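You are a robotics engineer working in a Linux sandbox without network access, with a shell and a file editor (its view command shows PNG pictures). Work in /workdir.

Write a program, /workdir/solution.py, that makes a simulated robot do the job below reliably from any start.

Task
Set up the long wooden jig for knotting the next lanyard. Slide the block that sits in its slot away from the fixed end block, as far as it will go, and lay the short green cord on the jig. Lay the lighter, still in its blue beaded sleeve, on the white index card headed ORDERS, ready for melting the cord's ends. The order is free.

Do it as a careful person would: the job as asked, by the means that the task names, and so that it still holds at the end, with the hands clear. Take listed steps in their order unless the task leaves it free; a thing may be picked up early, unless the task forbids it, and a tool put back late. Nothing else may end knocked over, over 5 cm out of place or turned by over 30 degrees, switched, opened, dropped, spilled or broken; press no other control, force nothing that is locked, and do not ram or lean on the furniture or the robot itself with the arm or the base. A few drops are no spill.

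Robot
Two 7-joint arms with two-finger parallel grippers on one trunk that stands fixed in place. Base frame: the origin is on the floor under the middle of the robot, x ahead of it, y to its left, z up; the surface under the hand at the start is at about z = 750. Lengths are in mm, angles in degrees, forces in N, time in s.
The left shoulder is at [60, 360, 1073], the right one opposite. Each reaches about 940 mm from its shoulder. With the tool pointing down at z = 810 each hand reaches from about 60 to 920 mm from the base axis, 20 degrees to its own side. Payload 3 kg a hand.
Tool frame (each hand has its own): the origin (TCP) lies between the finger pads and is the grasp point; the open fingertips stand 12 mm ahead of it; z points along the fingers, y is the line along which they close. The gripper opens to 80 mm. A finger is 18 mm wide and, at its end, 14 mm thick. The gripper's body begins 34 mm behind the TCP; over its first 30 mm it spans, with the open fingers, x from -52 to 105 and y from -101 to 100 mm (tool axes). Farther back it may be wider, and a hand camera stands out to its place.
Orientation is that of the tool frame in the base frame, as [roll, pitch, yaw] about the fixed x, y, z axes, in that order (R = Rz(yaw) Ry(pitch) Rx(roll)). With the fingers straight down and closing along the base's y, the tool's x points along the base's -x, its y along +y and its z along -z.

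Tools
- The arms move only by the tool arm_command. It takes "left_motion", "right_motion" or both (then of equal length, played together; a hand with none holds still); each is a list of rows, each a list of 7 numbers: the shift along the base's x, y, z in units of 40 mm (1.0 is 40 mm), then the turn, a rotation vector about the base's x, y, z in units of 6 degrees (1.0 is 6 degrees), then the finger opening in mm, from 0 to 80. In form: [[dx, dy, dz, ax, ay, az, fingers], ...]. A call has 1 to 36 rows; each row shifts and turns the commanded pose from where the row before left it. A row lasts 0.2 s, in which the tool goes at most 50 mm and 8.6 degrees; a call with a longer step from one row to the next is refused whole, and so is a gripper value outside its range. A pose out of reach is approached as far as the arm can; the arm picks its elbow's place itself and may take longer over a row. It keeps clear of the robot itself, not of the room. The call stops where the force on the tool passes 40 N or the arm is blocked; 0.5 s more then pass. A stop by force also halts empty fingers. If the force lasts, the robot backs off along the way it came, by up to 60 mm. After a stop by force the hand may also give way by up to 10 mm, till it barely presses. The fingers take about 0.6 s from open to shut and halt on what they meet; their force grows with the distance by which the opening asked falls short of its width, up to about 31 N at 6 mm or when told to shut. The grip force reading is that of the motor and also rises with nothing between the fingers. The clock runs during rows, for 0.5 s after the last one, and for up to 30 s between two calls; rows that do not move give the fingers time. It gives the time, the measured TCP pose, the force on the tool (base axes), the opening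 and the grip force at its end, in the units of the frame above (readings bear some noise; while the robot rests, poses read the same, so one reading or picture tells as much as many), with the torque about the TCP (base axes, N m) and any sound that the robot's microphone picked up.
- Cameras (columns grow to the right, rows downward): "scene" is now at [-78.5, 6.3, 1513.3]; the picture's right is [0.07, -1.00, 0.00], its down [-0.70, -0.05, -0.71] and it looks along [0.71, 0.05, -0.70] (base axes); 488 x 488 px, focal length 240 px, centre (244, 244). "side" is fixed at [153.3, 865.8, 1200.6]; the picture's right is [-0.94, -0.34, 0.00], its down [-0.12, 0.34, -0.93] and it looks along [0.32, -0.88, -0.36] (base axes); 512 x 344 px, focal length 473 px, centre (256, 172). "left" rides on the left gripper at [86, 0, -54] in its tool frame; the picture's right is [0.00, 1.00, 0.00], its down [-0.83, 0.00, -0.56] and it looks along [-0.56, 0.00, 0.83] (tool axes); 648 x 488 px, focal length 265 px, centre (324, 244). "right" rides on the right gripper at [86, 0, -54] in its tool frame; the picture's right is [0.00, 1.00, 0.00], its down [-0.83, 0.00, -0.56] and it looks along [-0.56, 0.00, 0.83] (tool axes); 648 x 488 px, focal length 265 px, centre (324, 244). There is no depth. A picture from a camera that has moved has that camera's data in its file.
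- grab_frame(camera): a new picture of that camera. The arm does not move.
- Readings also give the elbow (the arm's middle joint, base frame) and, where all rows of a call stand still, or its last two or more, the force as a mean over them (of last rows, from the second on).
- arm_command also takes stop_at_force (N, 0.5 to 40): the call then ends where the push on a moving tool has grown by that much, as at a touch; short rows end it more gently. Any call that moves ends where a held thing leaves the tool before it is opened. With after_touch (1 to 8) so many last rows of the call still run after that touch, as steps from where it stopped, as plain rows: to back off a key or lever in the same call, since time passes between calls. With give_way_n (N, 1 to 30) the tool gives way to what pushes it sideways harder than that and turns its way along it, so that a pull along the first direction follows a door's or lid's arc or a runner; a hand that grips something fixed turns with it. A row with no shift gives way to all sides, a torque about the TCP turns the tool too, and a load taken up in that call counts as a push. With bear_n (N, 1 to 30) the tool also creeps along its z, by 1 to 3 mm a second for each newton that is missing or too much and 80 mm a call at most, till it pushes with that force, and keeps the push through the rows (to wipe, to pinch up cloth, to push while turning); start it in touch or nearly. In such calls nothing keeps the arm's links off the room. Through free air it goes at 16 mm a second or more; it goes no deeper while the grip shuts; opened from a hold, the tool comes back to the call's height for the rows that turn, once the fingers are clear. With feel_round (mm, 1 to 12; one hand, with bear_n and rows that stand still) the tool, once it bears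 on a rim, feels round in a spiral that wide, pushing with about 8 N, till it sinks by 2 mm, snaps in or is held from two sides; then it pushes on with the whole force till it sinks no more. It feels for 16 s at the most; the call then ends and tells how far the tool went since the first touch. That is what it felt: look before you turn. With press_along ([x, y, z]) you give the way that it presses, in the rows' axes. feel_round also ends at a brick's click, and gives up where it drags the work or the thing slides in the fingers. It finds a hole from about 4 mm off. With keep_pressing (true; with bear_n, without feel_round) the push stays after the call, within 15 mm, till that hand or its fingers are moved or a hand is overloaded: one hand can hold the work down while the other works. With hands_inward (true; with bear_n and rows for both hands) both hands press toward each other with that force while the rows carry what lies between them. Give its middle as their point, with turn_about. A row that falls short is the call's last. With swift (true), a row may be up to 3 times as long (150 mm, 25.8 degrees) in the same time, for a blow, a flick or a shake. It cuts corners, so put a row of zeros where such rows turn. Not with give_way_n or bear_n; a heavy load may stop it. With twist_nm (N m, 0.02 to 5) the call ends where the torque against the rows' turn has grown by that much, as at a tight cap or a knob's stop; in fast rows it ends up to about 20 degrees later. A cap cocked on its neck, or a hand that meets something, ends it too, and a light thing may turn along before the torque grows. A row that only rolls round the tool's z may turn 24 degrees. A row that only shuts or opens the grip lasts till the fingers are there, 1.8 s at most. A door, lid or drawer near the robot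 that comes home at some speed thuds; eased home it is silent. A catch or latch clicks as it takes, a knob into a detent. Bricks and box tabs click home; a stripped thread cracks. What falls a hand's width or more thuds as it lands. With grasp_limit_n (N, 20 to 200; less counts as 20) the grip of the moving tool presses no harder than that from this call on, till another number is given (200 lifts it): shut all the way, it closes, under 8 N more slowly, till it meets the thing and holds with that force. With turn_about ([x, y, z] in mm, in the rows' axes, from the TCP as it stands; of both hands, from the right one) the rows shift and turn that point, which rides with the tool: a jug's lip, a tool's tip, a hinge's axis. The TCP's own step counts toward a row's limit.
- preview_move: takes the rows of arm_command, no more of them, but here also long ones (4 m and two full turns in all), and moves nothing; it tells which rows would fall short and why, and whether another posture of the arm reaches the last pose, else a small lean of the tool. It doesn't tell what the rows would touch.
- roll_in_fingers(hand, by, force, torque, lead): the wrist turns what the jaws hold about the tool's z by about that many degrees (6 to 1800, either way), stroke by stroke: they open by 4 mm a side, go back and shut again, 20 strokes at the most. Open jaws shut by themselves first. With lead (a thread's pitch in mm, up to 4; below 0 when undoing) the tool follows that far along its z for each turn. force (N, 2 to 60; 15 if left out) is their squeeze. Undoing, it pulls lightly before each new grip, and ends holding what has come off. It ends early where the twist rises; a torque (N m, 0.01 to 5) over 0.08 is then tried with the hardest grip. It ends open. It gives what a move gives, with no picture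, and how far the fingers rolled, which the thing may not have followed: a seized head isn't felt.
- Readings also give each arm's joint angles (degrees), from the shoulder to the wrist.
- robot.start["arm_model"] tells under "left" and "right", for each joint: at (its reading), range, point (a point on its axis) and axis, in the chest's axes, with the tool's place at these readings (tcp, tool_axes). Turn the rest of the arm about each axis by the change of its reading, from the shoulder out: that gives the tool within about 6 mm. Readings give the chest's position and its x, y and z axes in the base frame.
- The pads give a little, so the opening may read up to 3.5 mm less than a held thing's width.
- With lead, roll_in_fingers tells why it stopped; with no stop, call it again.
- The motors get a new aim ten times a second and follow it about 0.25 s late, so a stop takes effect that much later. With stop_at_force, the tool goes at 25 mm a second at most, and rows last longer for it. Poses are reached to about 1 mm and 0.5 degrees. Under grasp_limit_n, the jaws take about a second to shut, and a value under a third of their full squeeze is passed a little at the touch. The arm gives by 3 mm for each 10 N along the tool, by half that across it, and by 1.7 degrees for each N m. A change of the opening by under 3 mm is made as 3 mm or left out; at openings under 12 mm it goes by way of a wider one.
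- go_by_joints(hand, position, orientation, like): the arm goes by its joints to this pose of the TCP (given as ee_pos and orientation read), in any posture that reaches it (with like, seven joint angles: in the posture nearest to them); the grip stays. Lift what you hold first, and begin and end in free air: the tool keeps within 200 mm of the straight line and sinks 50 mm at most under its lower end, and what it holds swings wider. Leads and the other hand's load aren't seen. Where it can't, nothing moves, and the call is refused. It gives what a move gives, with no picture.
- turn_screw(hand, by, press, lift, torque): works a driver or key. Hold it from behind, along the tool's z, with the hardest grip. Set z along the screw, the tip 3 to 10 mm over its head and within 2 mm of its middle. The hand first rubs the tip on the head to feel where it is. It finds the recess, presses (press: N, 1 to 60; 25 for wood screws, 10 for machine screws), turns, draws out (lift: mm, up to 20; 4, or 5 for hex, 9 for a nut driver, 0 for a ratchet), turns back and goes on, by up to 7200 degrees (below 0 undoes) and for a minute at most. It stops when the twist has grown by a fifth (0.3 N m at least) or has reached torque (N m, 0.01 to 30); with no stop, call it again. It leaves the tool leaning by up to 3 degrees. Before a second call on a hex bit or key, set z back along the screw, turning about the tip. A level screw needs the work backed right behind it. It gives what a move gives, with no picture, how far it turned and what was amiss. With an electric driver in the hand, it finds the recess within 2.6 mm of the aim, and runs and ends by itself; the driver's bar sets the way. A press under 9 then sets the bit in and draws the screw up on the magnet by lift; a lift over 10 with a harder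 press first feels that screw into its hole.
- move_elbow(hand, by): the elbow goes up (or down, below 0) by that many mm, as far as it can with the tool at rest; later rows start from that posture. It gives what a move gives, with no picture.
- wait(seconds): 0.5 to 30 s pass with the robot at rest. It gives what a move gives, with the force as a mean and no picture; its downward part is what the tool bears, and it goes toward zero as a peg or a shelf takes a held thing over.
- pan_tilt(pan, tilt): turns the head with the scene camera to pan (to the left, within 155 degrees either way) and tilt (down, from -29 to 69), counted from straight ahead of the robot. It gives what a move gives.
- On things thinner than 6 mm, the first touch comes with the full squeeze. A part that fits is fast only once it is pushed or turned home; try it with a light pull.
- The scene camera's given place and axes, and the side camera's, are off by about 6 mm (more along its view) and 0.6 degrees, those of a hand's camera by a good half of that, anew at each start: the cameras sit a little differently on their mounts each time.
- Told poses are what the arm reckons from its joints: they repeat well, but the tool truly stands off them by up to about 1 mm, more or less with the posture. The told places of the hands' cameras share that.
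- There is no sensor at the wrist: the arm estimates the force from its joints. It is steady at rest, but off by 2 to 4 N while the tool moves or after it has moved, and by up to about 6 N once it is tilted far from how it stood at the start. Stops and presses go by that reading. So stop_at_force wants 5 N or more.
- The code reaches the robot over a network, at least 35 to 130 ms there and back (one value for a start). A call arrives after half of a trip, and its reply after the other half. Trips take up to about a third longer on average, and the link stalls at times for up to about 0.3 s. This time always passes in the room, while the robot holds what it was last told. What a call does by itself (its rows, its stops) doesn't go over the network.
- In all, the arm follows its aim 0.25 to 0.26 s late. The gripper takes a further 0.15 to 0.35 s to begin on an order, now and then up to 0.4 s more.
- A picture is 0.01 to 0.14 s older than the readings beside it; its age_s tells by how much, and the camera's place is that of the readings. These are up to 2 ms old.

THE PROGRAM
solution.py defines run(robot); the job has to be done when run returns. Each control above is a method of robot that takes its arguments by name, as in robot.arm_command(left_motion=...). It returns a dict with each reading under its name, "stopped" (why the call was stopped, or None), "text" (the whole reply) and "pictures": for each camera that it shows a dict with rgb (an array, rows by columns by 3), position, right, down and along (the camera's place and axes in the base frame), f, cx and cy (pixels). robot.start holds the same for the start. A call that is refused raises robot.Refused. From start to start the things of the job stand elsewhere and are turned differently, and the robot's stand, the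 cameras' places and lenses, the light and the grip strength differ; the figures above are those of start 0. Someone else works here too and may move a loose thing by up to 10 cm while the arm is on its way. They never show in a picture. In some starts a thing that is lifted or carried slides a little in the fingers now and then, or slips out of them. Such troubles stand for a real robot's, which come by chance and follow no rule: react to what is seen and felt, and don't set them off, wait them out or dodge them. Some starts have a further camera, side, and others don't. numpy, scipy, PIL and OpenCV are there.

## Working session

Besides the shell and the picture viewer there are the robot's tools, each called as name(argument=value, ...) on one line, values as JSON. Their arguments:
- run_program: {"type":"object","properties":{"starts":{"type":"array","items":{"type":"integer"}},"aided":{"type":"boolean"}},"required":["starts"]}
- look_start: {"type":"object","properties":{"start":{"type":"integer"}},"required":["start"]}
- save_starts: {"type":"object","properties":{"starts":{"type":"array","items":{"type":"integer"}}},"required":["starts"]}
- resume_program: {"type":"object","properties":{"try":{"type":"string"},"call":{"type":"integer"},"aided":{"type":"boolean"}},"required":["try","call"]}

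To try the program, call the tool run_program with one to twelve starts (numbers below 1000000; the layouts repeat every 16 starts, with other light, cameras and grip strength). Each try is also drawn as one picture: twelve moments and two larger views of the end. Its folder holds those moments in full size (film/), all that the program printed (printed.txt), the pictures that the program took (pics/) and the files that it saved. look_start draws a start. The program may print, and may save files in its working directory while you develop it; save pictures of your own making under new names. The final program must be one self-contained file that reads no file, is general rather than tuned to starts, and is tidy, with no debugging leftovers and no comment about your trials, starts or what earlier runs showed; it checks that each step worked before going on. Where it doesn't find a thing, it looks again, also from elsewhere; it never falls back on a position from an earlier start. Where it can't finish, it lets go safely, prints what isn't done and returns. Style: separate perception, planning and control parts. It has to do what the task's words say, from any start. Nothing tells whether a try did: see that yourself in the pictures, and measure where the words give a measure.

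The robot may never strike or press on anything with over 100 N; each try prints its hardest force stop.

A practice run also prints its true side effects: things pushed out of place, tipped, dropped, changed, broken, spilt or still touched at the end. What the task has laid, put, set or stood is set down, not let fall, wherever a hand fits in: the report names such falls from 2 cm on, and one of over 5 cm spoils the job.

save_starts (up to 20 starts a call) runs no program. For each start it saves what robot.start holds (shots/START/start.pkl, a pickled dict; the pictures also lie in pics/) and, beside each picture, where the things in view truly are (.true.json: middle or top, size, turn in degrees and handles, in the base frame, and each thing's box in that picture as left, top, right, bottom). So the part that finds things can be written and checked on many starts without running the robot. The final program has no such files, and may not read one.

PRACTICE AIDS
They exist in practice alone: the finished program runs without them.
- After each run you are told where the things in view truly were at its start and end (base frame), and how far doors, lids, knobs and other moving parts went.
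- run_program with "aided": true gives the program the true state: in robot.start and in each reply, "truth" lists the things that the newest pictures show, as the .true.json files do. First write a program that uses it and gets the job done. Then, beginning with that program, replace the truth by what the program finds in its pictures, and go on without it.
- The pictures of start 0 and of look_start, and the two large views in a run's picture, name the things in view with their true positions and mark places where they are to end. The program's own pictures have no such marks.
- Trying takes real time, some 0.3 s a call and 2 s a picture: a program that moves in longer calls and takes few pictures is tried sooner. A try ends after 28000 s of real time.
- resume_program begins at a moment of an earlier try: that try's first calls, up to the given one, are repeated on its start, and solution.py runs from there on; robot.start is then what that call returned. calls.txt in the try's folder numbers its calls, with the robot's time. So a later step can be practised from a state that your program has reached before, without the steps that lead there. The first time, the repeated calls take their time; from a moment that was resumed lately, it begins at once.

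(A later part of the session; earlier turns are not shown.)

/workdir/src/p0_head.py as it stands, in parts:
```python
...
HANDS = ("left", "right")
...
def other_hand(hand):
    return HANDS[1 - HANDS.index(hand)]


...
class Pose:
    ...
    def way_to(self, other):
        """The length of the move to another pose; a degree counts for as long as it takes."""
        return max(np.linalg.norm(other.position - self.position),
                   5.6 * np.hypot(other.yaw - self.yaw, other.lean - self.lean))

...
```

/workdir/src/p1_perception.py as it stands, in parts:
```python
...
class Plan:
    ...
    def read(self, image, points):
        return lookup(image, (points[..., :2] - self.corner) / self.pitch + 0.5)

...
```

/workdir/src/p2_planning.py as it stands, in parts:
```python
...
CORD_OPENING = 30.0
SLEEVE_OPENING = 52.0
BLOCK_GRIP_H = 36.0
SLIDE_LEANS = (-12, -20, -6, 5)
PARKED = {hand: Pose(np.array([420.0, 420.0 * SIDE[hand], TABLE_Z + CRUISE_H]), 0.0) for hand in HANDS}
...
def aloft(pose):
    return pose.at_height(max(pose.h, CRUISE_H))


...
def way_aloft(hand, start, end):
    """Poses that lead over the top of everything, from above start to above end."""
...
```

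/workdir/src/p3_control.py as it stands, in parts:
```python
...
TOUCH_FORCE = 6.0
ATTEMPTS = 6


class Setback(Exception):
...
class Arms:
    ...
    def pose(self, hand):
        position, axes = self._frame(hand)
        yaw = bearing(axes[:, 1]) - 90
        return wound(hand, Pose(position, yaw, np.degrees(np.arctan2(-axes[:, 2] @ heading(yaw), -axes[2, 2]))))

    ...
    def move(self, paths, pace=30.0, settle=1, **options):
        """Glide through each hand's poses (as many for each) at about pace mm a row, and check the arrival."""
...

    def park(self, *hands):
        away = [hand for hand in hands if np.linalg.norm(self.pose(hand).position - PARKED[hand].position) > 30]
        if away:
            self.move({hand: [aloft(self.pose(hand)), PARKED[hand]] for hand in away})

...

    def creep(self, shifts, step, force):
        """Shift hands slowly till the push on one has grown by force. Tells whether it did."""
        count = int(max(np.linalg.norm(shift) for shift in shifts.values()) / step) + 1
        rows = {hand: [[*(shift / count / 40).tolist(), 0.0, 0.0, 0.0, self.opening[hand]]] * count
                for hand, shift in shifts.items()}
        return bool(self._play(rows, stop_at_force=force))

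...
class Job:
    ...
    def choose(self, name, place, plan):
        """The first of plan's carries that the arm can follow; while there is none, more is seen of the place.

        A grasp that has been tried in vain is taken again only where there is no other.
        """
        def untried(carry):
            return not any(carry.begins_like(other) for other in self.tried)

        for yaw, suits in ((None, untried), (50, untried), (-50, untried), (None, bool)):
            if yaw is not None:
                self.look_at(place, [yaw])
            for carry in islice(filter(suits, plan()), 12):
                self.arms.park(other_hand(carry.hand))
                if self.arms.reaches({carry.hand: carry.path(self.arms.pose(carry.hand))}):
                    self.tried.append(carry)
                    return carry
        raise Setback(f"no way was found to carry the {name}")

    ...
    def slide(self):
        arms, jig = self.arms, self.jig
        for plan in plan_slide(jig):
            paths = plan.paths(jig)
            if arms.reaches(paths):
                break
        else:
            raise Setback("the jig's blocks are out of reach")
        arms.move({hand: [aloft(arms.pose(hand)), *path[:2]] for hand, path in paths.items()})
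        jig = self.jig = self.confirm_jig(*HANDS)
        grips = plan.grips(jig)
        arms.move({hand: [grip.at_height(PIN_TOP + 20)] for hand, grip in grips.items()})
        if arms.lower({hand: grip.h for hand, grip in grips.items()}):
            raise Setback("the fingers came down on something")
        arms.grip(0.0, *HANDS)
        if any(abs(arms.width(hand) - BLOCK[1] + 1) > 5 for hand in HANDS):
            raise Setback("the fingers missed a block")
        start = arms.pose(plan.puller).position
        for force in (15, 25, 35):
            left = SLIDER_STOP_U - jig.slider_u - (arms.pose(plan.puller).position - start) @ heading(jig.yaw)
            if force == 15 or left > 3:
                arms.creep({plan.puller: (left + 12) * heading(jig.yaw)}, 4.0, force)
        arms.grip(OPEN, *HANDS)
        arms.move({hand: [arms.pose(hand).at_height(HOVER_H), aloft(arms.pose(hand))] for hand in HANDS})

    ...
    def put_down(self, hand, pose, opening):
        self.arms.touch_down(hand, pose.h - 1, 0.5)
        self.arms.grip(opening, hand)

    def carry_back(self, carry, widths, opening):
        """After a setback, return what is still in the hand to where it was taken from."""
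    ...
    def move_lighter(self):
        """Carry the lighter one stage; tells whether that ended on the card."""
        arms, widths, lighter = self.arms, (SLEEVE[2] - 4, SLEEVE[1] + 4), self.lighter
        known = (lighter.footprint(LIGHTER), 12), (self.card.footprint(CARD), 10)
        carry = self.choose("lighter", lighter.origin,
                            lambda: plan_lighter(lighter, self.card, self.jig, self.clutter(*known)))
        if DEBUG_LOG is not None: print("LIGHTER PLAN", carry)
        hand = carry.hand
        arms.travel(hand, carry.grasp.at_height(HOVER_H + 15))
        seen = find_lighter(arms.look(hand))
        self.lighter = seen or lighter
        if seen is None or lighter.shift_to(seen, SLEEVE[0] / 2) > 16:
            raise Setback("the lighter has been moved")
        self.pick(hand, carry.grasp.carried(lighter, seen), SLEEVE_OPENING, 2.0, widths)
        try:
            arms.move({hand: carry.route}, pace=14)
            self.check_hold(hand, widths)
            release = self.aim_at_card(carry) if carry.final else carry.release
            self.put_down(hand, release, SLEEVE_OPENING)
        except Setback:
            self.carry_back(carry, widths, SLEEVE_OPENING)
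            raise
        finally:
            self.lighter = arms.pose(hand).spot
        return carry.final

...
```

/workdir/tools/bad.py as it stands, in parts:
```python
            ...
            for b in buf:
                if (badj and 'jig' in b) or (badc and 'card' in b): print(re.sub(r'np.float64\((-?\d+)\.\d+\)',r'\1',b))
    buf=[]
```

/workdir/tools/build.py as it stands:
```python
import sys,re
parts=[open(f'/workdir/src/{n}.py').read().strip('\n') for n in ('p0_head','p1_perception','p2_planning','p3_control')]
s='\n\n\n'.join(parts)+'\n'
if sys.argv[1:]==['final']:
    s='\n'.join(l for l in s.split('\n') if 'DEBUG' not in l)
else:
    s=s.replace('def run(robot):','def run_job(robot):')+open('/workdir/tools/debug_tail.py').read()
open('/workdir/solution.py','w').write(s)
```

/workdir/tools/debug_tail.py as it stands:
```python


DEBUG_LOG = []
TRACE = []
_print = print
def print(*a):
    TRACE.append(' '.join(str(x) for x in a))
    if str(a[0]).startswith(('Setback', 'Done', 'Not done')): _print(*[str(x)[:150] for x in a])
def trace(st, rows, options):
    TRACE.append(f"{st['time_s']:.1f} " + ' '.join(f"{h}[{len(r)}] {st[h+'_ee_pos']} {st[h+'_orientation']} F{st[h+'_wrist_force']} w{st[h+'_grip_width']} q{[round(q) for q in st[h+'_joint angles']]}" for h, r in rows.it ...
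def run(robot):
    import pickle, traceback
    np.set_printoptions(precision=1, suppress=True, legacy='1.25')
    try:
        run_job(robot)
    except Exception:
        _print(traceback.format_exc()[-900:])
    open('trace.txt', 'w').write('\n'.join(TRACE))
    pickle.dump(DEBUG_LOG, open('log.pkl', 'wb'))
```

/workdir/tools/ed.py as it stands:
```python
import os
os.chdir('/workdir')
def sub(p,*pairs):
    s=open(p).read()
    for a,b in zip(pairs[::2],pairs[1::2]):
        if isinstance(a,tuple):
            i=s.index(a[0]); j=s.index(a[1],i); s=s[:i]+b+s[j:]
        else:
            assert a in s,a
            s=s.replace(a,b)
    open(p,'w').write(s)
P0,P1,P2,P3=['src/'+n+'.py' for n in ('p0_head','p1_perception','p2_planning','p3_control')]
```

run_program(starts=[123,124,128,115,120,116])

```text
start 123: the program ran to its end; ended at 251 s after 108 calls; force stops 0; side effects: none; picture: runs/013_start123/film.png
truly, at the start (base frame, mm): index card middle [632.0, 380.0, 751.0], turned -54.0 degrees; sliding block middle [487.0, -24.0, 780.0], slid to 0.0 (shut 0.0, open 102.0); paracord offcut middle [632.0, 99.0, 752.0]; bracelet jig middle [496.0, -36.0, 780.0], turned 93.0 degrees; paracord middle [753.0, -65.0, 753.0]; candle lid middle [900.0, -150.0, 791.0], turned -90.0 degrees; beaded sleeve middle [825.0, -1.0, 758.0], turned 130.0 degrees; candle tin middle [900.0, -150.0, 771.0], turned -90.0 degrees; bead middle [900.0, -255.0, 755.0], turned -90.0 degrees; cord lock middle [735.0, -419.0, 756.0], turned -75.0 degrees; black plunger middle [724.0, -421.0, 756.0], slid to -0.0 (shut 0.0, open 4.0); bead middle [945.0, -275.0, 755.0], turned -90.0 degrees; paracord middle [730.0, 403.0, 753.0]; bottle cap middle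 [983.0, 83.0, 950.0], turned -110.0 degrees; shaker lid middle [776.0, 486.0, 831.0], turned -52.0 degrees; pepper dial middle [776.0, 486.0, 830.0], turned to 90.0 degrees (shut 0.0, open 90.0)
truly, at the end (base frame, mm): lighter middle [637.0, 375.0, 761.0], turned 36.0 degrees; index card middle [632.0, 380.0, 751.0], turned -54.0 degrees; sliding block middle [422.0, 42.0, 780.0], slid to 101.4 (shut 0.0, open 102.0); paracord offcut middle [445.0, -64.0, 768.0]; bracelet jig middle [433.0, -72.0, 780.0], turned 92.0 degrees; beaded sleeve middle [634.0, 379.0, 761.0], turned 36.0 degrees; black plunger middle [724.0, -421.0, 756.0], slid to -0.0 (shut 0.0, open 4.0); paracord middle [730.0, 403.0, 753.0]; cord lock middle [735.0, -419.0, 756.0], turned -75.0 degrees; shaker lid middle [776.0, 486.0, 831.0], turned -52.0 degrees; pepper dial middle [776.0, 486.0, 830.0], turned to 90.0 degrees (shut 0.0, open 90.0); pepper shaker middle [776.0, 486.0, 791.0], turned -52.0 degrees; shaker lid middle [806.0, 448.0, 831.0], turned -70.0 degrees; salt dial middle [807.0, 448.0, 830.0], turned to 0.0 degrees (shut 0.0, open 90.0); salt shaker middle [806.0, 448.0, 791.0], turned -70.0 degrees
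truly, parts that move: sliding block slides from 0 (shut) to 102 (open) mm: 0 at the start, 0 to 101.4 on the way, 101.4 at the end; black plunger slides from 0 (shut) to 4 (open) mm: -0 at the start, -0 to -0 on the way, -0 at the end; pepper dial turns from 0 (shut) to 90 (open) degrees: 90 at the start, 90 to 90 on the way, 90 at the end; salt dial turns from 0 (shut) to 90 (open) degrees: 0 at the start, 0 to 0 on the way, 0 at the end; left sunglasses arm turns from 0 (shut) to 82 (open) degrees: -0 at the start, -0 to -0 on the way, -0 at the end; right sunglasses arm turns from 0 (shut) to 90 (open) degrees: 0 at the start, 0 to 0 on the way, 0 at the end; spark wheel turns from 0 (shut) to 360 (open) degrees: 0 at the start, 0 to 0 on the way, -0 at the end; gas lever slides from 0 (shut) to 3 (open) mm: -0 at the start, -0 to -0 on the way, -0 at the end
Setback: the jig is no longer where it was seen
Done.

start 124: the program ran to its end; ended at 207 s after 91 calls; force stops 0; side effects: none; picture: runs/013_start124/film.png
truly, at the start (base frame, mm): index card middle [656.0, 322.0, 751.0], turned 84.0 degrees; sliding block middle [484.0, -76.0, 780.0], slid to 0.0 (shut 0.0, open 102.0); paracord offcut middle [632.0, 99.0, 752.0]; bracelet jig middle [492.0, -89.0, 780.0], turned 88.0 degrees; shaker lid middle [777.0, 485.0, 831.0], turned -52.0 degrees; pepper dial middle [776.0, 486.0, 830.0], turned to 90.0 degrees (shut 0.0, open 90.0); shaker lid middle [806.0, 448.0, 831.0], turned -70.0 degrees; salt dial middle [807.0, 448.0, 830.0], turned to 0.0 degrees (shut 0.0, open 90.0); paracord middle [730.0, 403.0, 753.0]; paracord middle [753.0, -65.0, 753.0]; black plunger middle [724.0, -422.0, 756.0], slid to -0.0 (shut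 0.0, open 4.0); cord lock middle [735.0, -419.0, 756.0], turned -75.0 degrees; pepper shaker middle [777.0, 485.0, 791.0], turned -52.0 degrees; salt shaker middle [806.0, 448.0, 791.0], turned -70.0 degrees; left sunglasses arm middle [846.0, 276.0, 773.0], turned to -0.0 degrees (shut 0.0, open 82.0); candle lid middle [900.0, -150.0, 791.0], turned -90.0 degrees
truly, at the end (base frame, mm): lighter middle [657.0, 327.0, 761.0], turned 173.0 degrees; index card middle [656.0, 322.0, 751.0], turned 84.0 degrees; sliding block middle [489.0, 30.0, 780.0], slid to 101.5 (shut 0.0, open 102.0); paracord offcut middle [506.0, -78.0, 768.0]; bracelet jig middle [492.0, -84.0, 780.0], turned 88.0 degrees; spark wheel middle [659.0, 363.0, 761.0], turned to -0.0 degrees (shut 0.0, open 360.0); beaded sleeve middle [657.0, 321.0, 761.0], turned 173.0 degrees; black plunger middle [724.0, -422.0, 756.0], slid to -0.0 (shut 0.0, open 4.0); paracord middle [730.0, 403.0, 753.0]; cord lock middle [735.0, -419.0, 756.0], turned -75.0 degrees; shaker lid middle [777.0, 485.0, 831.0], turned -52.0 degrees; pepper dial middle [776.0, 486.0, 830.0], turned to 90.0 degrees (shut 0.0, open 90.0); pepper shaker middle [777.0, 485.0, 791.0], turned -52.0 degrees; shaker lid middle [806.0, 448.0, 831.0], turned -70.0 degrees; salt shaker middle [806.0, 448.0, 791.0], turned -70.0 degrees
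truly, parts that move: sliding block slides from 0 (shut) to 102 (open) mm: 0 at the start, 0 to 101.5 on the way, 101.5 at the end; pepper dial turns from 0 (shut) to 90 (open) degrees: 90 at the start, 90 to 90 on the way, 90 at the end; salt dial turns from 0 (shut) to 90 (open) degrees: 0 at the start, 0 to 0 on the way, 0 at the end; black plunger slides from 0 (shut) to 4 (open) mm: -0 at the start, -0 to -0 on the way, -0 at the end; left sunglasses arm turns from 0 (shut) to 82 (open) degrees: -0 at the start, -0 to -0 on the way, -0 at the end; right sunglasses arm turns from 0 (shut) to 90 (open) degrees: 0 at the start, 0 to 0 on the way, 0 at the end; gas lever slides from 0 (shut) to 3 (open) mm: -0 at the start, -0 to -0 on the way, -0 at the end; spark wheel turns from 0 (shut) to 360 (open) degrees: 0 at the start, 0 to 0 on the way, -0 at the end
Done.

start 128: the program ran to its end; ended at 313 s after 125 calls; force stops 0; side effects: none; picture: runs/013_start128/film.png
truly, at the start (base frame, mm): lighter middle [829.0, -47.0, 758.0], turned 130.0 degrees; index card middle [641.0, 308.0, 751.0], turned 121.0 degrees; sliding block middle [463.0, -86.0, 780.0], slid to 0.0 (shut 0.0, open 102.0); paracord offcut middle [632.0, 49.0, 752.0]; bracelet jig middle [466.0, -72.0, 780.0], turned -136.0 degrees; shaker lid middle [777.0, 435.0, 831.0], turned -52.0 degrees; pepper dial middle [776.0, 436.0, 830.0], turned to 90.0 degrees (shut 0.0, open 90.0); shaker lid middle [806.0, 398.0, 831.0], turned -70.0 degrees; salt dial middle [807.0, 398.0, 830.0], turned to 0.0 degrees (shut 0.0, open 90.0); paracord middle [730.0, 353.0, 753.0]; paracord middle [753.0, -115.0, 753.0]; pepper shaker middle [777.0, 435.0, 791.0], turned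 -52.0 degrees; black plunger middle [724.0, -472.0, 756.0], slid to -0.0 (shut 0.0, open 4.0); cord lock middle [735.0, -469.0, 756.0], turned -75.0 degrees; salt shaker middle [806.0, 398.0, 791.0], turned -70.0 degrees; left sunglasses arm middle [846.0, 226.0, 773.0], turned to -0.0 degrees (shut 0.0, open 82.0)
truly, at the end (base frame, mm): lighter middle [649.0, 320.0, 761.0], turned -149.0 degrees; index card middle [641.0, 308.0, 751.0], turned 121.0 degrees; sliding block middle [387.0, -163.0, 780.0], slid to 101.6 (shut 0.0, open 102.0); paracord offcut middle [455.0, -64.0, 768.0]; bracelet jig middle [463.0, -77.0, 780.0], turned -136.0 degrees; spark wheel middle [628.0, 350.0, 761.0], turned to 0.0 degrees (shut 0.0, open 360.0); beaded sleeve middle [652.0, 315.0, 761.0], turned -149.0 degrees; black plunger middle [724.0, -472.0, 756.0], slid to -0.0 (shut 0.0, open 4.0); shaker lid middle [777.0, 435.0, 831.0], turned -52.0 degrees; pepper dial middle [776.0, 436.0, 830.0], turned to 90.0 degrees (shut 0.0, open 90.0); cord lock middle [735.0, -469.0, 756.0], turned -75.0 degrees; paracord middle [730.0, 353.0, 753.0]; pepper shaker middle [777.0, 435.0, 791.0], turned -52.0 degrees; shaker lid middle [806.0, 398.0, 831.0], turned -70.0 degrees; salt dial middle [807.0, 398.0, 830.0], turned to 0.0 degrees (shut 0.0, open 90.0); salt shaker middle [806.0, 398.0, 791.0], turned -70.0 degrees
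truly, parts that move: sliding block slides from 0 (shut) to 102 (open) mm: 0 at the start, 0 to 101.6 on the way, 101.6 at the end; pepper dial turns from 0 (shut) to 90 (open) degrees: 90 at the start, 90 to 90 on the way, 90 at the end; salt dial turns from 0 (shut) to 90 (open) degrees: 0 at the start, 0 to 0 on the way, 0 at the end; black plunger slides from 0 (shut) to 4 (open) mm: -0 at the start, -0 to -0 on the way, -0 at the end; left sunglasses arm turns from 0 (shut) to 82 (open) degrees: -0 at the start, -0 to -0 on the way, -0 at the end; right sunglasses arm turns from 0 (shut) to 90 (open) degrees: 0 at the start, 0 to 0 on the way, 0 at the end; spark wheel turns from 0 (shut) to 360 (open) degrees: 0 at the start, 0 to 0 on the way, 0 at the end; gas lever slides from 0 (shut) to 3 (open) mm: -0 at the start, -0 to -0 on the way, -0 at the end
Setback: a hand fell short of its aim
Done.

start 115: the program ran to its end; ended at 217 s after 96 calls; force stops 0; side effects: none; picture: runs/013_start115/film.png
truly, at the start (base frame, mm): index card middle [621.0, 354.0, 751.0], turned -40.0 degrees; sliding block middle [392.0, 140.0, 780.0], slid to 0.0 (shut 0.0, open 102.0); paracord offcut middle [632.0, 99.0, 752.0]; bracelet jig middle [399.0, 127.0, 780.0], turned 86.0 degrees; paracord middle [753.0, -65.0, 753.0]; beaded sleeve middle [825.0, -1.0, 758.0], turned 130.0 degrees; candle lid middle [900.0, -150.0, 791.0], turned -90.0 degrees; bottle cap middle [983.0, 83.0, 950.0], turned -110.0 degrees; candle tin middle [900.0, -150.0, 771.0], turned -90.0 degrees; right sunglasses arm middle [861.0, 156.0, 773.0], turned to 0.0 degrees (shut 0.0, open 90.0); sports drink bottle middle [983.0, 83.0, 852.0], turned -110.0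 degrees; bottle cap middle [1002.0, 161.0, 950.0], turned -80.0 degrees; shaker lid middle [776.0, 486.0, 831.0], turned -52.0 degrees; pepper dial middle [776.0, 486.0, 830.0], turned to 90.0 degrees (shut 0.0, open 90.0); bead middle [900.0, -255.0, 755.0], turned -90.0 degrees; shaker lid middle [806.0, 448.0, 831.0], turned -70.0 degrees
truly, at the end (base frame, mm): lighter middle [623.0, 349.0, 761.0], turned 50.0 degrees; index card middle [621.0, 354.0, 751.0], turned -40.0 degrees; sliding block middle [400.0, 244.0, 780.0], slid to 101.6 (shut 0.0, open 102.0); paracord offcut middle [414.0, 140.0, 768.0]; bracelet jig middle [400.0, 130.0, 780.0], turned 86.0 degrees; beaded sleeve middle [618.0, 353.0, 761.0], turned 50.0 degrees; black plunger middle [724.0, -421.0, 756.0], slid to -0.0 (shut 0.0, open 4.0); paracord middle [730.0, 403.0, 753.0]; cord lock middle [735.0, -419.0, 756.0], turned -75.0 degrees; shaker lid middle [776.0, 486.0, 831.0], turned -52.0 degrees; pepper shaker middle [776.0, 486.0, 791.0], turned -52.0 degrees; shaker lid middle [806.0, 448.0, 831.0], turned -70.0 degrees; salt dial middle [807.0, 448.0, 830.0], turned to 0.0 degrees (shut 0.0, open 90.0); salt shaker middle [806.0, 448.0, 791.0], turned -70.0 degrees
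truly, parts that move: sliding block slides from 0 (shut) to 102 (open) mm: 0 at the start, 0 to 101.6 on the way, 101.6 at the end; right sunglasses arm turns from 0 (shut) to 90 (open) degrees: 0 at the start, 0 to 0 on the way, 0 at the end; pepper dial turns from 0 (shut) to 90 (open) degrees: 90 at the start, 90 to 90 on the way, 90 at the end; salt dial turns from 0 (shut) to 90 (open) degrees: 0 at the start, 0 to 0 on the way, 0 at the end; left sunglasses arm turns from 0 (shut) to 82 (open) degrees: -0 at the start, -0 to -0 on the way, -0 at the end; black plunger slides from 0 (shut) to 4 (open) mm: -0 at the start, -0 to -0 on the way, -0 at the end; spark wheel turns from 0 (shut) to 360 (open) degrees: 0 at the start, 0 to 0 on the way, -0 at the end; gas lever slides from 0 (shut) to 3 (open) mm: -0 at the start, -0 to -0 on the way, -0 at the end
Done.

start 120: the program ran to its end; ended at 201 s after 89 calls; force stops 0; side effects: none; picture: runs/013_start120/film.png
truly, at the start (base frame, mm): lighter middle [829.0, -97.0, 758.0], turned 130.0 degrees; index card middle [644.0, 314.0, 751.0], turned 69.0 degrees; sliding block middle [512.0, -156.0, 780.0], slid to 0.0 (shut 0.0, open 102.0); paracord offcut middle [632.0, -1.0, 752.0]; bracelet jig middle [521.0, -168.0, 780.0], turned 95.0 degrees; paracord middle [730.0, 303.0, 753.0]; shaker lid middle [777.0, 385.0, 831.0], turned -52.0 degrees; pepper dial middle [776.0, 386.0, 830.0], turned to 90.0 degrees (shut 0.0, open 90.0); shaker lid middle [806.0, 348.0, 831.0], turned -70.0 degrees; salt dial middle [807.0, 348.0, 830.0], turned to 0.0 degrees (shut 0.0, open 90.0); pepper shaker middle [777.0, 385.0, 791.0], turned -52.0 degrees; paracord middle [753.0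, -165.0, 753.0]; salt shaker middle [806.0, 348.0, 791.0], turned -70.0 degrees; black plunger middle [724.0, -522.0, 756.0], slid to -0.0 (shut 0.0, open 4.0); cord lock middle [735.0, -519.0, 756.0], turned -75.0 degrees; left sunglasses arm middle [846.0, 176.0, 773.0], turned to -0.0 degrees (shut 0.0, open 82.0)
truly, at the end (base frame, mm): lighter middle [634.0, 325.0, 761.0], turned 159.0 degrees; index card middle [644.0, 314.0, 751.0], turned 69.0 degrees; sliding block middle [500.0, -51.0, 780.0], slid to 101.4 (shut 0.0, open 102.0); paracord offcut middle [531.0, -157.0, 768.0]; bracelet jig middle [519.0, -163.0, 780.0], turned 95.0 degrees; spark wheel middle [644.0, 360.0, 761.0], turned to 0.0 degrees (shut 0.0, open 360.0); beaded sleeve middle [632.0, 320.0, 761.0], turned 159.0 degrees; shaker lid middle [777.0, 385.0, 831.0], turned -52.0 degrees; pepper dial middle [776.0, 386.0, 830.0], turned to 90.0 degrees (shut 0.0, open 90.0); black plunger middle [724.0, -522.0, 756.0], slid to -0.0 (shut 0.0, open 4.0); cord lock middle [735.0, -519.0, 756.0], turned -75.0 degrees; paracord middle [730.0, 303.0, 753.0]; pepper shaker middle [777.0, 385.0, 791.0], turned -52.0 degrees; shaker lid middle [806.0, 348.0, 831.0], turned -70.0 degrees; salt dial middle [807.0, 348.0, 830.0], turned to 0.0 degrees (shut 0.0, open 90.0); paracord offcut middle [666.0, 676.0, 752.0]
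truly, parts that move: sliding block slides from 0 (shut) to 102 (open) mm: 0 at the start, 0 to 101.4 on the way, 101.4 at the end; pepper dial turns from 0 (shut) to 90 (open) degrees: 90 at the start, 90 to 90 on the way, 90 at the end; salt dial turns from 0 (shut) to 90 (open) degrees: 0 at the start, 0 to 0 on the way, 0 at the end; black plunger slides from 0 (shut) to 4 (open) mm: -0 at the start, -0 to -0 on the way, -0 at the end; left sunglasses arm turns from 0 (shut) to 82 (open) degrees: -0 at the start, -0 to -0 on the way, -0 at the end; right sunglasses arm turns from 0 (shut) to 90 (open) degrees: 0 at the start, 0 to 0 on the way, 0 at the end; gas lever slides from 0 (shut) to 3 (open) mm: -0 at the start, -0 to -0 on the way, -0 at the end; spark wheel turns from 0 (shut) to 360 (open) degrees: 0 at the start, 0 to 0 on the way, 0 at the end
Done.

start 116: the program ran to its end; ended at 196 s after 88 calls; force stops 0; side effects: none; picture: runs/013_start116/film.png
truly, at the start (base frame, mm): index card middle [620.0, 309.0, 751.0], turned 122.0 degrees; sliding block middle [467.0, 8.0, 780.0], slid to 0.0 (shut 0.0, open 102.0); paracord offcut middle [632.0, -1.0, 752.0]; bracelet jig middle [479.0, 0.0, 780.0], turned 113.0 degrees; paracord middle [753.0, -165.0, 753.0]; beaded sleeve middle [825.0, -101.0, 758.0], turned 130.0 degrees; shaker lid middle [777.0, 385.0, 831.0], turned -52.0 degrees; pepper dial middle [776.0, 386.0, 830.0], turned to 90.0 degrees (shut 0.0, open 90.0); paracord middle [730.0, 303.0, 753.0]; shaker lid middle [806.0, 348.0, 831.0], turned -70.0 degrees; salt dial middle [807.0, 348.0, 830.0], turned to 0.0 degrees (shut 0.0, open 90.0); candle lid middle [900.0, -250.0, 791.0], turned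 -90.0 degrees; pepper shaker middle [777.0, 385.0, 791.0], turned -52.0 degrees; bottle cap middle [983.0, -17.0, 950.0], turned -110.0 degrees; candle tin middle [900.0, -250.0, 771.0], turned -90.0 degrees; right sunglasses arm middle [861.0, 56.0, 773.0], turned to 0.0 degrees (shut 0.0, open 90.0)
truly, at the end (base frame, mm): lighter middle [618.0, 314.0, 761.0], turned -149.0 degrees; index card middle [620.0, 309.0, 751.0], turned 122.0 degrees; sliding block middle [426.0, 107.0, 780.0], slid to 101.3 (shut 0.0, open 102.0); paracord offcut middle [485.0, 20.0, 768.0]; bracelet jig middle [477.0, 5.0, 780.0], turned 112.0 degrees; spark wheel middle [597.0, 343.0, 761.0], turned to -0.0 degrees (shut 0.0, open 360.0); beaded sleeve middle [621.0, 309.0, 761.0], turned -149.0 degrees; shaker lid middle [777.0, 385.0, 831.0], turned -52.0 degrees; pepper dial middle [776.0, 386.0, 830.0], turned to 90.0 degrees (shut 0.0, open 90.0); black plunger middle [724.0, -522.0, 756.0], slid to -0.0 (shut 0.0, open 4.0); cord lock middle [735.0, -519.0, 756.0], turned -75.0 degrees; paracord middle [730.0, 303.0, 753.0]; pepper shaker middle [777.0, 385.0, 791.0], turned -52.0 degrees; shaker lid middle [806.0, 348.0, 831.0], turned -70.0 degrees; salt dial middle [807.0, 348.0, 830.0], turned to 0.0 degrees (shut 0.0, open 90.0); paracord offcut middle [666.0, 676.0, 752.0]
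truly, parts that move: sliding block slides from 0 (shut) to 102 (open) mm: 0 at the start, 0 to 101.3 on the way, 101.3 at the end; pepper dial turns from 0 (shut) to 90 (open) degrees: 90 at the start, 90 to 90 on the way, 90 at the end; salt dial turns from 0 (shut) to 90 (open) degrees: 0 at the start, 0 to 0 on the way, 0 at the end; right sunglasses arm turns from 0 (shut) to 90 (open) degrees: 0 at the start, 0 to 0 on the way, 0 at the end; left sunglasses arm turns from 0 (shut) to 82 (open) degrees: -0 at the start, -0 to -0 on the way, -0 at the end; spark wheel turns from 0 (shut) to 360 (open) degrees: 0 at the start, 0 to 0 on the way, -0 at the end; gas lever slides from 0 (shut) to 3 (open) mm: -0 at the start, -0 to -0 on the way, -0 at the end; black plunger slides from 0 (shut) to 4 (open) mm: -0 at the start, -0 to -0 on the way, -0 at the end
Done.
```

```bash
cd /workdir && f() { sed 's/route=.*release=/ /; s/position=array//g; s/np.float64//g; s/stopped in row.*/STOP/; s/{.stop_at_force.: //' | cut -c1-200; }; grep -B9 "fell short" runs/013_start128/trace.txt | f; for s in 128 120 116; do echo; tac runs/013_start$s/trace.txt | awk '{print} /LIGHTER PLAN/{exit}' | tac | head -16 | f; done
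```

```text
100.7 right[10] [436.5, -73.6, 806.5] [179.4, -8.8, 41.7] F[-1.3, 0.7, -0.1] w3.0 q[-120, -20, 163, 145, 33, 8, -209] 12} 
101.7 right[11] [436.6, -73.5, 806.0] [179.6, -8.5, 41.3] F[-0.7, 0.2, -0.5] w3.0 q[-120, -20, 163, 145, 33, 9, -209] 12} 
102.6 right[13] [437.6, -74.5, 804.9] [179.6, -8.5, 41.3] F[-0.7, 0.6, 0.3] w3.0 q[-120, -20, 163, 145, 33, 9, -209] 12} 
110.4 right[68] [526.9, -5.3, 880.1] [-180.0, -9.2, -19.7] F[-0.4, -0.9, 1.1] w3.0 q[-96, -29, 135, 123, 22, 34, -135]  
117.3 right[68] [625.0, 71.6, 880.2] [179.9, -10.1, -87.1] F[-1.6, -0.2, -0.6] w3.0 q[-107, -57, 130, 78, 35, 68, -71]  
122.3 right[22] [625.1, 70.9, 772.5] [179.9, -10.1, -87.1] F[1.1, 0.2, 2.3] w3.0 q[-110, -66, 136, 76, 38, 60, -70] 6.0} 
124.4 right[9] [625.1, 71.1, 763.6] [179.9, -10.1, -87.1] F[-0.6, 0.6, 2.5] w3.0 q[-111, -68, 136, 75, 38, 60, -70] 6.0} STOP
125.2 right[1] [625.1, 71.1, 763.6] [179.9, -10.1, -87.1] F[-0.7, 0.6, 2.3] w3.0 q[-111, -67, 136, 75, 38, 60, -70]  
126.7 right[3] [625.1, 71.1, 763.6] [179.9, -10.1, -87.1] F[-0.6, 0.6, 1.4] w30.0 q[-111, -67, 136, 75, 38, 60, -70]  
Setback: a hand fell short of its aim

LIGHTER PLAN Carry(hand='left', grasp=Pose(([637.1, 141.9, 764. ]), yaw=212.0, lean=0),  Pose(([640.4, 310.6, 764. ]), yaw=300.8558413639929, lean=0), offset=0.0, final=True)
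267.2 left[35] [636.2, 141.9, 859.6] [-179.7, 0.1, 32.1] F[-0.2, 0.2, -0.8] w79.8 q[1, 30, 21, 112, -16, 41, -117]  
268.3 left[2] [637.9, 141.3, 829.9] [179.8, 0.3, 32.1] F[-1.2, 0.6, -1.8] w52.1 q[1, 34, 20, 112, -17, 38, -116]  
271.3 left[12] [638.1, 140.8, 772.3] [179.8, 0.3, 32.1] F[-0.4, 0.0, -0.8] w52.1 q[3, 41, 17, 110, -20, 33, -114] 6.0} 
273.4 left[9] [637.9, 140.7, 763.0] [179.9, 0.3, 32.2] F[-0.1, 0.7, -0.8] w52.1 q[4, 42, 17, 109, -21, 32, -114] 6.0} STOP
274.2 left[1] [638.0, 140.8, 765.1] [179.8, 0.3, 32.1] F[0.8, 0.3, -1.3] w52.1 q[4, 42, 17, 109, -21, 32, -114]  
275.8 left[3] [637.9, 140.9, 765.1] [179.8, 0.3, 32.2] F[0.5, 0.3, -0.9] w27.4 q[4, 42, 17, 109, -21, 32, -114]  
283.6 left[40] [640.1, 307.7, 795.9] [-180.0, -0.1, 119.0] F[1.6, -0.2, -0.4] w27.4 q[4, 32, 1, 119, -2, 29, -55]  
284.9 left[40] [640.2, 310.4, 795.8] [180.0, -0.1, 120.4] F[1.2, -1.3, -1.8] w27.4 q[4, 32, 1, 119, -1, 29, -54]  
CARD FROM ABOVE Spot(x=642.3916415675412, y=310.4673008350485, yaw=120.93186295480476) Spot(x=640.425685538938, y=310.5997695340164, yaw=120.85584136399288)
286.0 left[2] [642.0, 310.9, 795.5] [180.0, -0.1, 121.2] F[-0.6, 0.2, -0.9] w27.4 q[4, 32, 1, 119, -1, 29, -53]  
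287.6 left[5] [642.1, 311.1, 773.2] [179.9, -0.1, 121.2] F[1.3, -0.8, -0.5] w27.4 q[4, 35, 1, 118, -1, 27, -53] 6.0} 
289.3 left[9] [642.6, 311.1, 767.3] [180.0, -0.1, 121.2] F[0.6, 1.3, -0.6] w27.4 q[4, 36, 1, 118, -1, 26, -53] 6.0} STOP
290.5 left[6] [642.2, 311.0, 767.3] [180.0, -0.1, 121.2] F[-0.1, 0.8, -0.3] w27.4 q[4, 36, 1, 118, -1, 26, -53] 6.0} STOP
291.3 left[1] [642.2, 311.0, 767.3] [180.0, -0.1, 121.2] F[0.0, 0.3, -0.5] w27.4 q[4, 36, 1, 118, -1, 26, -53]  
292.9 left[3] [642.2, 311.0, 767.3] [180.0, -0.1, 121.2] F[0.8, 0.3, -0.1] w51.7 q[4, 36, 1, 118, -1, 26, -53]  

LIGHTER PLAN Carry(hand='left', grasp=Pose(([658. , -37.9, 764. ]), yaw=224.0, lean=0),  Pose(([642.5, 313.7, 764. ]), yaw=248.57182691810885, lean=0), offset=0.0, final=True)
155.0 left[33] [658.1, -37.8, 859.9] [-179.9, 0.0, 44.2] F[0.9, -0.5, 2.3] w79.8 q[13, 48, 27, 84, -25, 54, -89]  
156.6 left[2] [657.9, -37.8, 829.9] [179.7, -0.3, 42.0] F[0.6, 0.6, 0.2] w51.7 q[13, 51, 26, 84, -26, 51, -90]  
159.6 left[12] [657.9, -37.5, 772.5] [179.7, -0.3, 42.0] F[0.1, 0.4, 0.6] w51.7 q[15, 57, 24, 82, -28, 47, -90] 6.0} 
161.8 left[9] [657.7, -37.9, 762.5] [179.8, -0.2, 42.0] F[0.4, -0.3, 1.5] w51.7 q[15, 58, 24, 81, -28, 47, -90] 6.0} STOP
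162.6 left[1] [658.2, -37.9, 764.9] [179.7, -0.3, 42.1] F[-0.5, 0.4, 0.6] w51.7 q[15, 58, 24, 81, -28, 47, -90]  
164.2 left[3] [658.0, -37.9, 764.8] [179.7, -0.3, 42.1] F[-0.6, 0.5, 0.6] w27.3 q[15, 58, 24, 81, -28, 47, -90]  
170.8 left[30] [642.3, 313.8, 795.5] [179.8, 0.4, 68.1] F[-1.1, -0.2, -0.6] w27.3 q[-17, 34, 20, 118, -21, 31, -93]  
CARD FROM ABOVE Spot(x=642.6801862182788, y=314.6997197083369, yaw=68.50091524279713) Spot(x=642.5219137512499, y=313.6603351013179, yaw=68.57182691810884)
171.9 left[2] [642.5, 314.5, 795.4] [180.0, 0.0, 68.6] F[0.1, 0.3, -0.4] w27.3 q[-16, 34, 20, 118, -21, 31, -92]  
173.4 left[5] [642.7, 314.4, 773.5] [179.9, 0.0, 68.6] F[0.1, -0.8, 0.6] w27.3 q[-15, 37, 18, 117, -23, 29, -92] 6.0} 
175.0 left[9] [642.6, 314.2, 766.7] [180.0, -0.1, 68.6] F[-0.7, 0.3, 3.4] w27.3 q[-15, 38, 18, 117, -23, 28, -91] 6.0} STOP
176.3 left[6] [642.7, 314.3, 766.7] [180.0, -0.1, 68.6] F[-0.1, 0.3, 3.0] w27.3 q[-15, 38, 18, 117, -23, 29, -91] 6.0} STOP
177.0 left[1] [642.7, 314.3, 766.7] [180.0, -0.1, 68.6] F[-0.2, 0.4, 3.0] w27.3 q[-15, 38, 18, 117, -23, 28, -91]  
178.6 left[3] [642.7, 314.3, 766.7] [180.0, -0.1, 68.6] F[-0.2, 0.5, 2.7] w52.5 q[-15, 38, 18, 117, -23, 28, -91]  
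181.0 left[9] [642.6, 314.2, 985.3] [-179.7, 0.0, 68.7] F[-1.3, -0.5, -1.6] w52.3 q[-22, 13, 28, 116, -8, 52, -101]  

LIGHTER PLAN Carry(hand='left', grasp=Pose(([659.8, -18.4, 764. ]), yaw=222.0, lean=0),  Pose(([620.3, 310.4, 764. ]), yaw=302.0454682142348, lean=0), offset=0.0, final=True)
155.9 left[33] [660.3, -19.1, 860.5] [-179.9, -0.2, 42.1] F[0.4, 1.0, 0.0] w79.6 q[1, 52, 41, 86, -38, 57, -86]  
157.2 left[3] [659.8, -18.8, 829.8] [179.9, 0.0, 35.8] F[-0.9, 0.0, -0.6] w51.9 q[1, 54, 40, 85, -40, 55, -91]  
160.1 left[12] [660.0, -18.6, 772.4] [179.9, 0.0, 35.9] F[-0.8, -1.4, 0.4] w51.9 q[4, 60, 37, 83, -42, 51, -91] 6.0} 
162.2 left[9] [659.9, -19.4, 762.6] [179.9, 0.0, 35.9] F[1.7, 2.5, 1.5] w51.9 q[4, 61, 36, 82, -42, 50, -90] 6.0} STOP
162.9 left[1] [660.3, -19.3, 764.8] [179.9, 0.0, 35.9] F[0.9, 1.3, 0.2] w51.9 q[4, 61, 36, 83, -42, 50, -90]  
164.5 left[3] [660.1, -19.3, 764.7] [179.9, 0.0, 35.9] F[0.6, 1.4, 0.2] w27.3 q[4, 61, 36, 83, -42, 50, -90]  
172.2 left[37] [620.5, 310.8, 795.7] [-179.9, 0.2, 121.8] F[-0.8, -1.4, -0.4] w27.3 q[-20, 32, 23, 123, -25, 29, -36]  
173.0 left[37] [620.4, 310.5, 795.6] [-179.9, 0.2, 121.7] F[-0.8, -1.3, -0.4] w27.3 q[-20, 32, 23, 123, -25, 29, -36]  
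CARD FROM ABOVE Spot(x=621.1272362180562, y=309.8378717708158, yaw=122.17532012384126) Spot(x=620.3194486352247, y=310.36998187039717, yaw=122.04546821423483)
174.1 left[2] [620.4, 309.5, 795.6] [179.9, -0.3, 122.3] F[0.4, -0.6, 0.5] w27.3 q[-19, 32, 23, 122, -25, 30, -35]  
175.8 left[5] [621.4, 309.8, 773.3] [179.9, -0.3, 122.2] F[-0.5, 0.1, -1.0] w27.3 q[-18, 35, 21, 121, -27, 28, -34] 6.0} 
177.4 left[9] [621.2, 309.8, 766.7] [179.9, -0.2, 122.2] F[-0.6, 1.2, -0.2] w27.3 q[-17, 36, 20, 121, -27, 27, -34] 6.0} STOP
178.6 left[6] [621.4, 309.7, 766.7] [179.9, -0.2, 122.3] F[-1.1, 0.9, -0.2] w27.3 q[-17, 36, 20, 121, -27, 27, -34] 6.0} STOP
179.4 left[1] [621.4, 309.7, 766.7] [179.9, -0.2, 122.2] F[-1.1, 1.0, -0.1] w27.3 q[-17, 36, 20, 121, -27, 27, -34]  
180.9 left[3] [621.4, 309.7, 766.7] [179.9, -0.2, 122.2] F[-0.7, 1.1, -0.3] w52.3 q[-17, 36, 20, 121, -27, 27, -34]  
```

```bash
cd /workdir && python3 - <<'E'
import re,glob,numpy as np
for f in sorted(glob.glob('runs/013_*/trace.txt')):
    t=open(f).read(); out=[]
    for h in ('left','right'):
        q=np.array([eval(m) for m in re.findall(h+r'\[\d+\] .*? q(\[.*?\])',t)])
        out.append(f"{h} min {q.min(0)} max {q.max(0)}")
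    print(f[9:17],*out)
t=open('runs/013_start128/trace.txt').read()
for l in t.split('\n'):
    m=re.search(r'^(\S+).*right\[\d+\] (\[.*?\]) (\[.*?\]).*? q(\[.*?\])',l)
    if m and (float(m[1])<100 or float(m[1])>126) and float(m[1])<175 and 'stop_at' not in l: print(*m.groups())
E
```

```text
start115 left min [-133  -65    4   58    3    3 -111] max [ 31  18 133 162  61 102  30] right min [   2  -28  -29   55  -21    7 -184] max [ 56  74  16 158  45  83  44]
start116 left min [ -27  -26   -5   75  -42   -1 -110] max [ 33  61  41 158  24  85  53] right min [ -20  -26    2   55  -30   22 -104] max [ 26  71  39 158  15  82  23]
start120 left min [ -34  -27   -8   70  -38   16 -113] max [ 39  58  32 158  15  88  34] right min [ -21  -26    0   55  -25   21 -119] max [ 15  72  31 158  31  78  23]
start123 left min [ -34  -28   -5   59  -33    6 -132] max [ 39  48  31 158  20  92  67] right min [ -27  -26   -8   53  -63   13 -174] max [ 31  80  46 158  57  83  30]
start124 left min [  -6  -27  -25   60  -35   14 -125] max [ 37  47  21 158  16  92  84] right min [ -23  -26   -4   41  -58   14 -173] max [ 26  79  44 158  44  82  32]
start128 left min [  -7  -25   -8   68  -21   18 -177] max [ 27  42  28 158  14  90  31] right min [-149  -72    6   54   -6  -12 -209] max [ 27  24 164 164  65  91  57]
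2.8 [518.1, -130.5, 985.1] [179.9, -11.9, -180.0] [12, 6, 13, 123, 4, 62, 23]
11.7 [493.3, -98.6, 984.7] [-179.9, -21.8, 134.2] [13, 3, 12, 128, 23, 59, 57]
19.9 [460.7, -86.3, 844.8] [-179.9, 11.6, -135.9] [26, 13, 8, 148, 2, 8, -12]
21.7 [463.5, -86.2, 830.3] [179.7, 11.9, -135.9] [25, 16, 9, 147, 2, 6, -13]
25.9 [463.6, -86.2, 786.3] [180.0, 12.3, -135.9] [27, 24, 6, 145, 1, -1, -12]
34.1 [387.1, -162.4, 785.8] [179.7, 12.2, -135.8] [17, 16, 11, 163, -3, -11, -14]
36.8 [387.0, -162.5, 985.4] [-179.8, 12.1, -135.8] [-16, -39, 51, 160, 48, 45, -48]
47.7 [493.0, -99.5, 985.0] [-179.9, -21.8, 134.4] [-76, -26, 95, 125, 48, 73, 40]
51.2 [419.9, -420.2, 985.4] [180.0, -0.1, 179.8] [-55, -35, 47, 156, 31, 54, -33]
65.8 [624.5, 70.5, 880.4] [179.6, -10.0, -87.0] [-111, -54, 138, 79, 27, 66, -68]
67.6 [622.8, 72.0, 830.2] [180.0, -10.0, -87.1] [-112, -58, 139, 79, 30, 62, -68]
73.6 [622.1, 71.3, 763.1] [180.0, -10.0, -87.1] [-114, -64, 142, 77, 31, 57, -68]
75.4 [622.5, 71.2, 764.0] [180.0, -10.0, -87.1] [-114, -64, 142, 77, 31, 57, -68]
83.2 [575.4, 35.0, 879.3] [-179.9, -10.1, -54.6] [-103, -40, 138, 103, 21, 48, -98]
91.0 [447.4, -59.2, 880.0] [-179.7, -10.0, 30.8] [-105, -9, 145, 146, 13, 17, -182]
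94.9 [430.8, -71.8, 880.0] [-179.9, -10.2, 41.6] [-106, -6, 146, 150, 14, 16, -194]
126.7 [625.1, 71.1, 763.6] [179.9, -10.1, -87.1] [-111, -67, 136, 75, 38, 60, -70]
129.2 [624.8, 71.1, 985.9] [-179.9, -9.9, -87.2] [-106, -50, 127, 74, 30, 78, -70]
131.0 [624.8, 71.2, 985.7] [-179.9, -9.9, -87.1] [-106, -50, 127, 74, 30, 78, -70]
134.0 [442.9, -42.1, 984.9] [179.9, -22.1, -46.0] [-41, -18, 86, 135, -6, 46, -86]
137.4 [590.2, 44.9, 984.7] [179.8, -22.1, 3.7] [-98, -26, 135, 113, 8, 31, -148]
146.2 [419.7, -420.3, 985.1] [180.0, 0.1, 179.9] [-59, -38, 51, 156, 36, 56, -36]
146.9 [419.7, -420.2, 985.0] [180.0, 0.0, 179.9] [-59, -38, 51, 156, 36, 56, -36]
```

```bash
cd /workdir/tools && python3 - <<'E'
from ed import *
sub(P3,
("    def park(self, *hands):", "    def creep("),
'''    def is_twisted(self, hand):
        """Whether the elbow has swung so far aside that the arm would work itself against its joints' ends."""
        _, pitch, twist, *_ = self.state[f"{hand}_joint angles"]
        return abs(twist) > (35 if pitch < 0 else 70)

    def park(self, *hands):
        away = [hand for hand in hands if self.pose(hand).way_to(PARKED[hand]) > 30]
        if away:
            self.move({hand: [aloft(self.pose(hand)), PARKED[hand]] for hand in away})
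        for hand in filter(self.is_twisted, hands):
            with suppress(self.robot.Refused):
                self.state = self.robot.go_by_joints(hand=hand, position=PARKED[hand].position.tolist(),
                                                     orientation=[180.0, 0.0, 180.0], like=EASY_POSTURE)
                if DEBUG_LOG is not None: trace(self.state, {hand: []}, "BY JOINTS")

    def make_ready(self, *hands):
        """Get any other hand out of the way of these, and their own arms out of a twisted posture."""
        self.park(*[hand for hand in HANDS if hand not in hands or self.is_twisted(hand)])

    def travel(self, hand, pose):
        """Bring an empty hand over the top of everything to a pose."""
        self.make_ready(hand)
        self.move({hand: [*way_aloft(hand, self.pose(hand), pose), pose]})

''',
"self.arms.park(other_hand(carry.hand))", "self.arms.make_ready(carry.hand)",
"        arms, jig = self.arms, self.jig\n", "        arms, jig = self.arms, self.jig\n        arms.make_ready(*HANDS)\n",
"ATTEMPTS = 6\n", "ATTEMPTS = 6\nEASY_POSTURE = [-9.0, -26.0, 0.0, 158.0, 0.0, 50.0, -9.0]\n",
"self.put_down(hand, release, SLEEVE_OPENING)", "self.put_down(hand, release, SLEEVE_RELEASE)",
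"self.carry_back(carry, widths, SLEEVE_OPENING)", "self.carry_back(carry, widths, SLEEVE_RELEASE)",
)
sub(P2, "SLEEVE_OPENING = 52.0\n", "SLEEVE_OPENING = 52.0\nSLEEVE_RELEASE = 41.0\n")
E
cd ..; python3 tools/build.py
```

```text
(no output)
```

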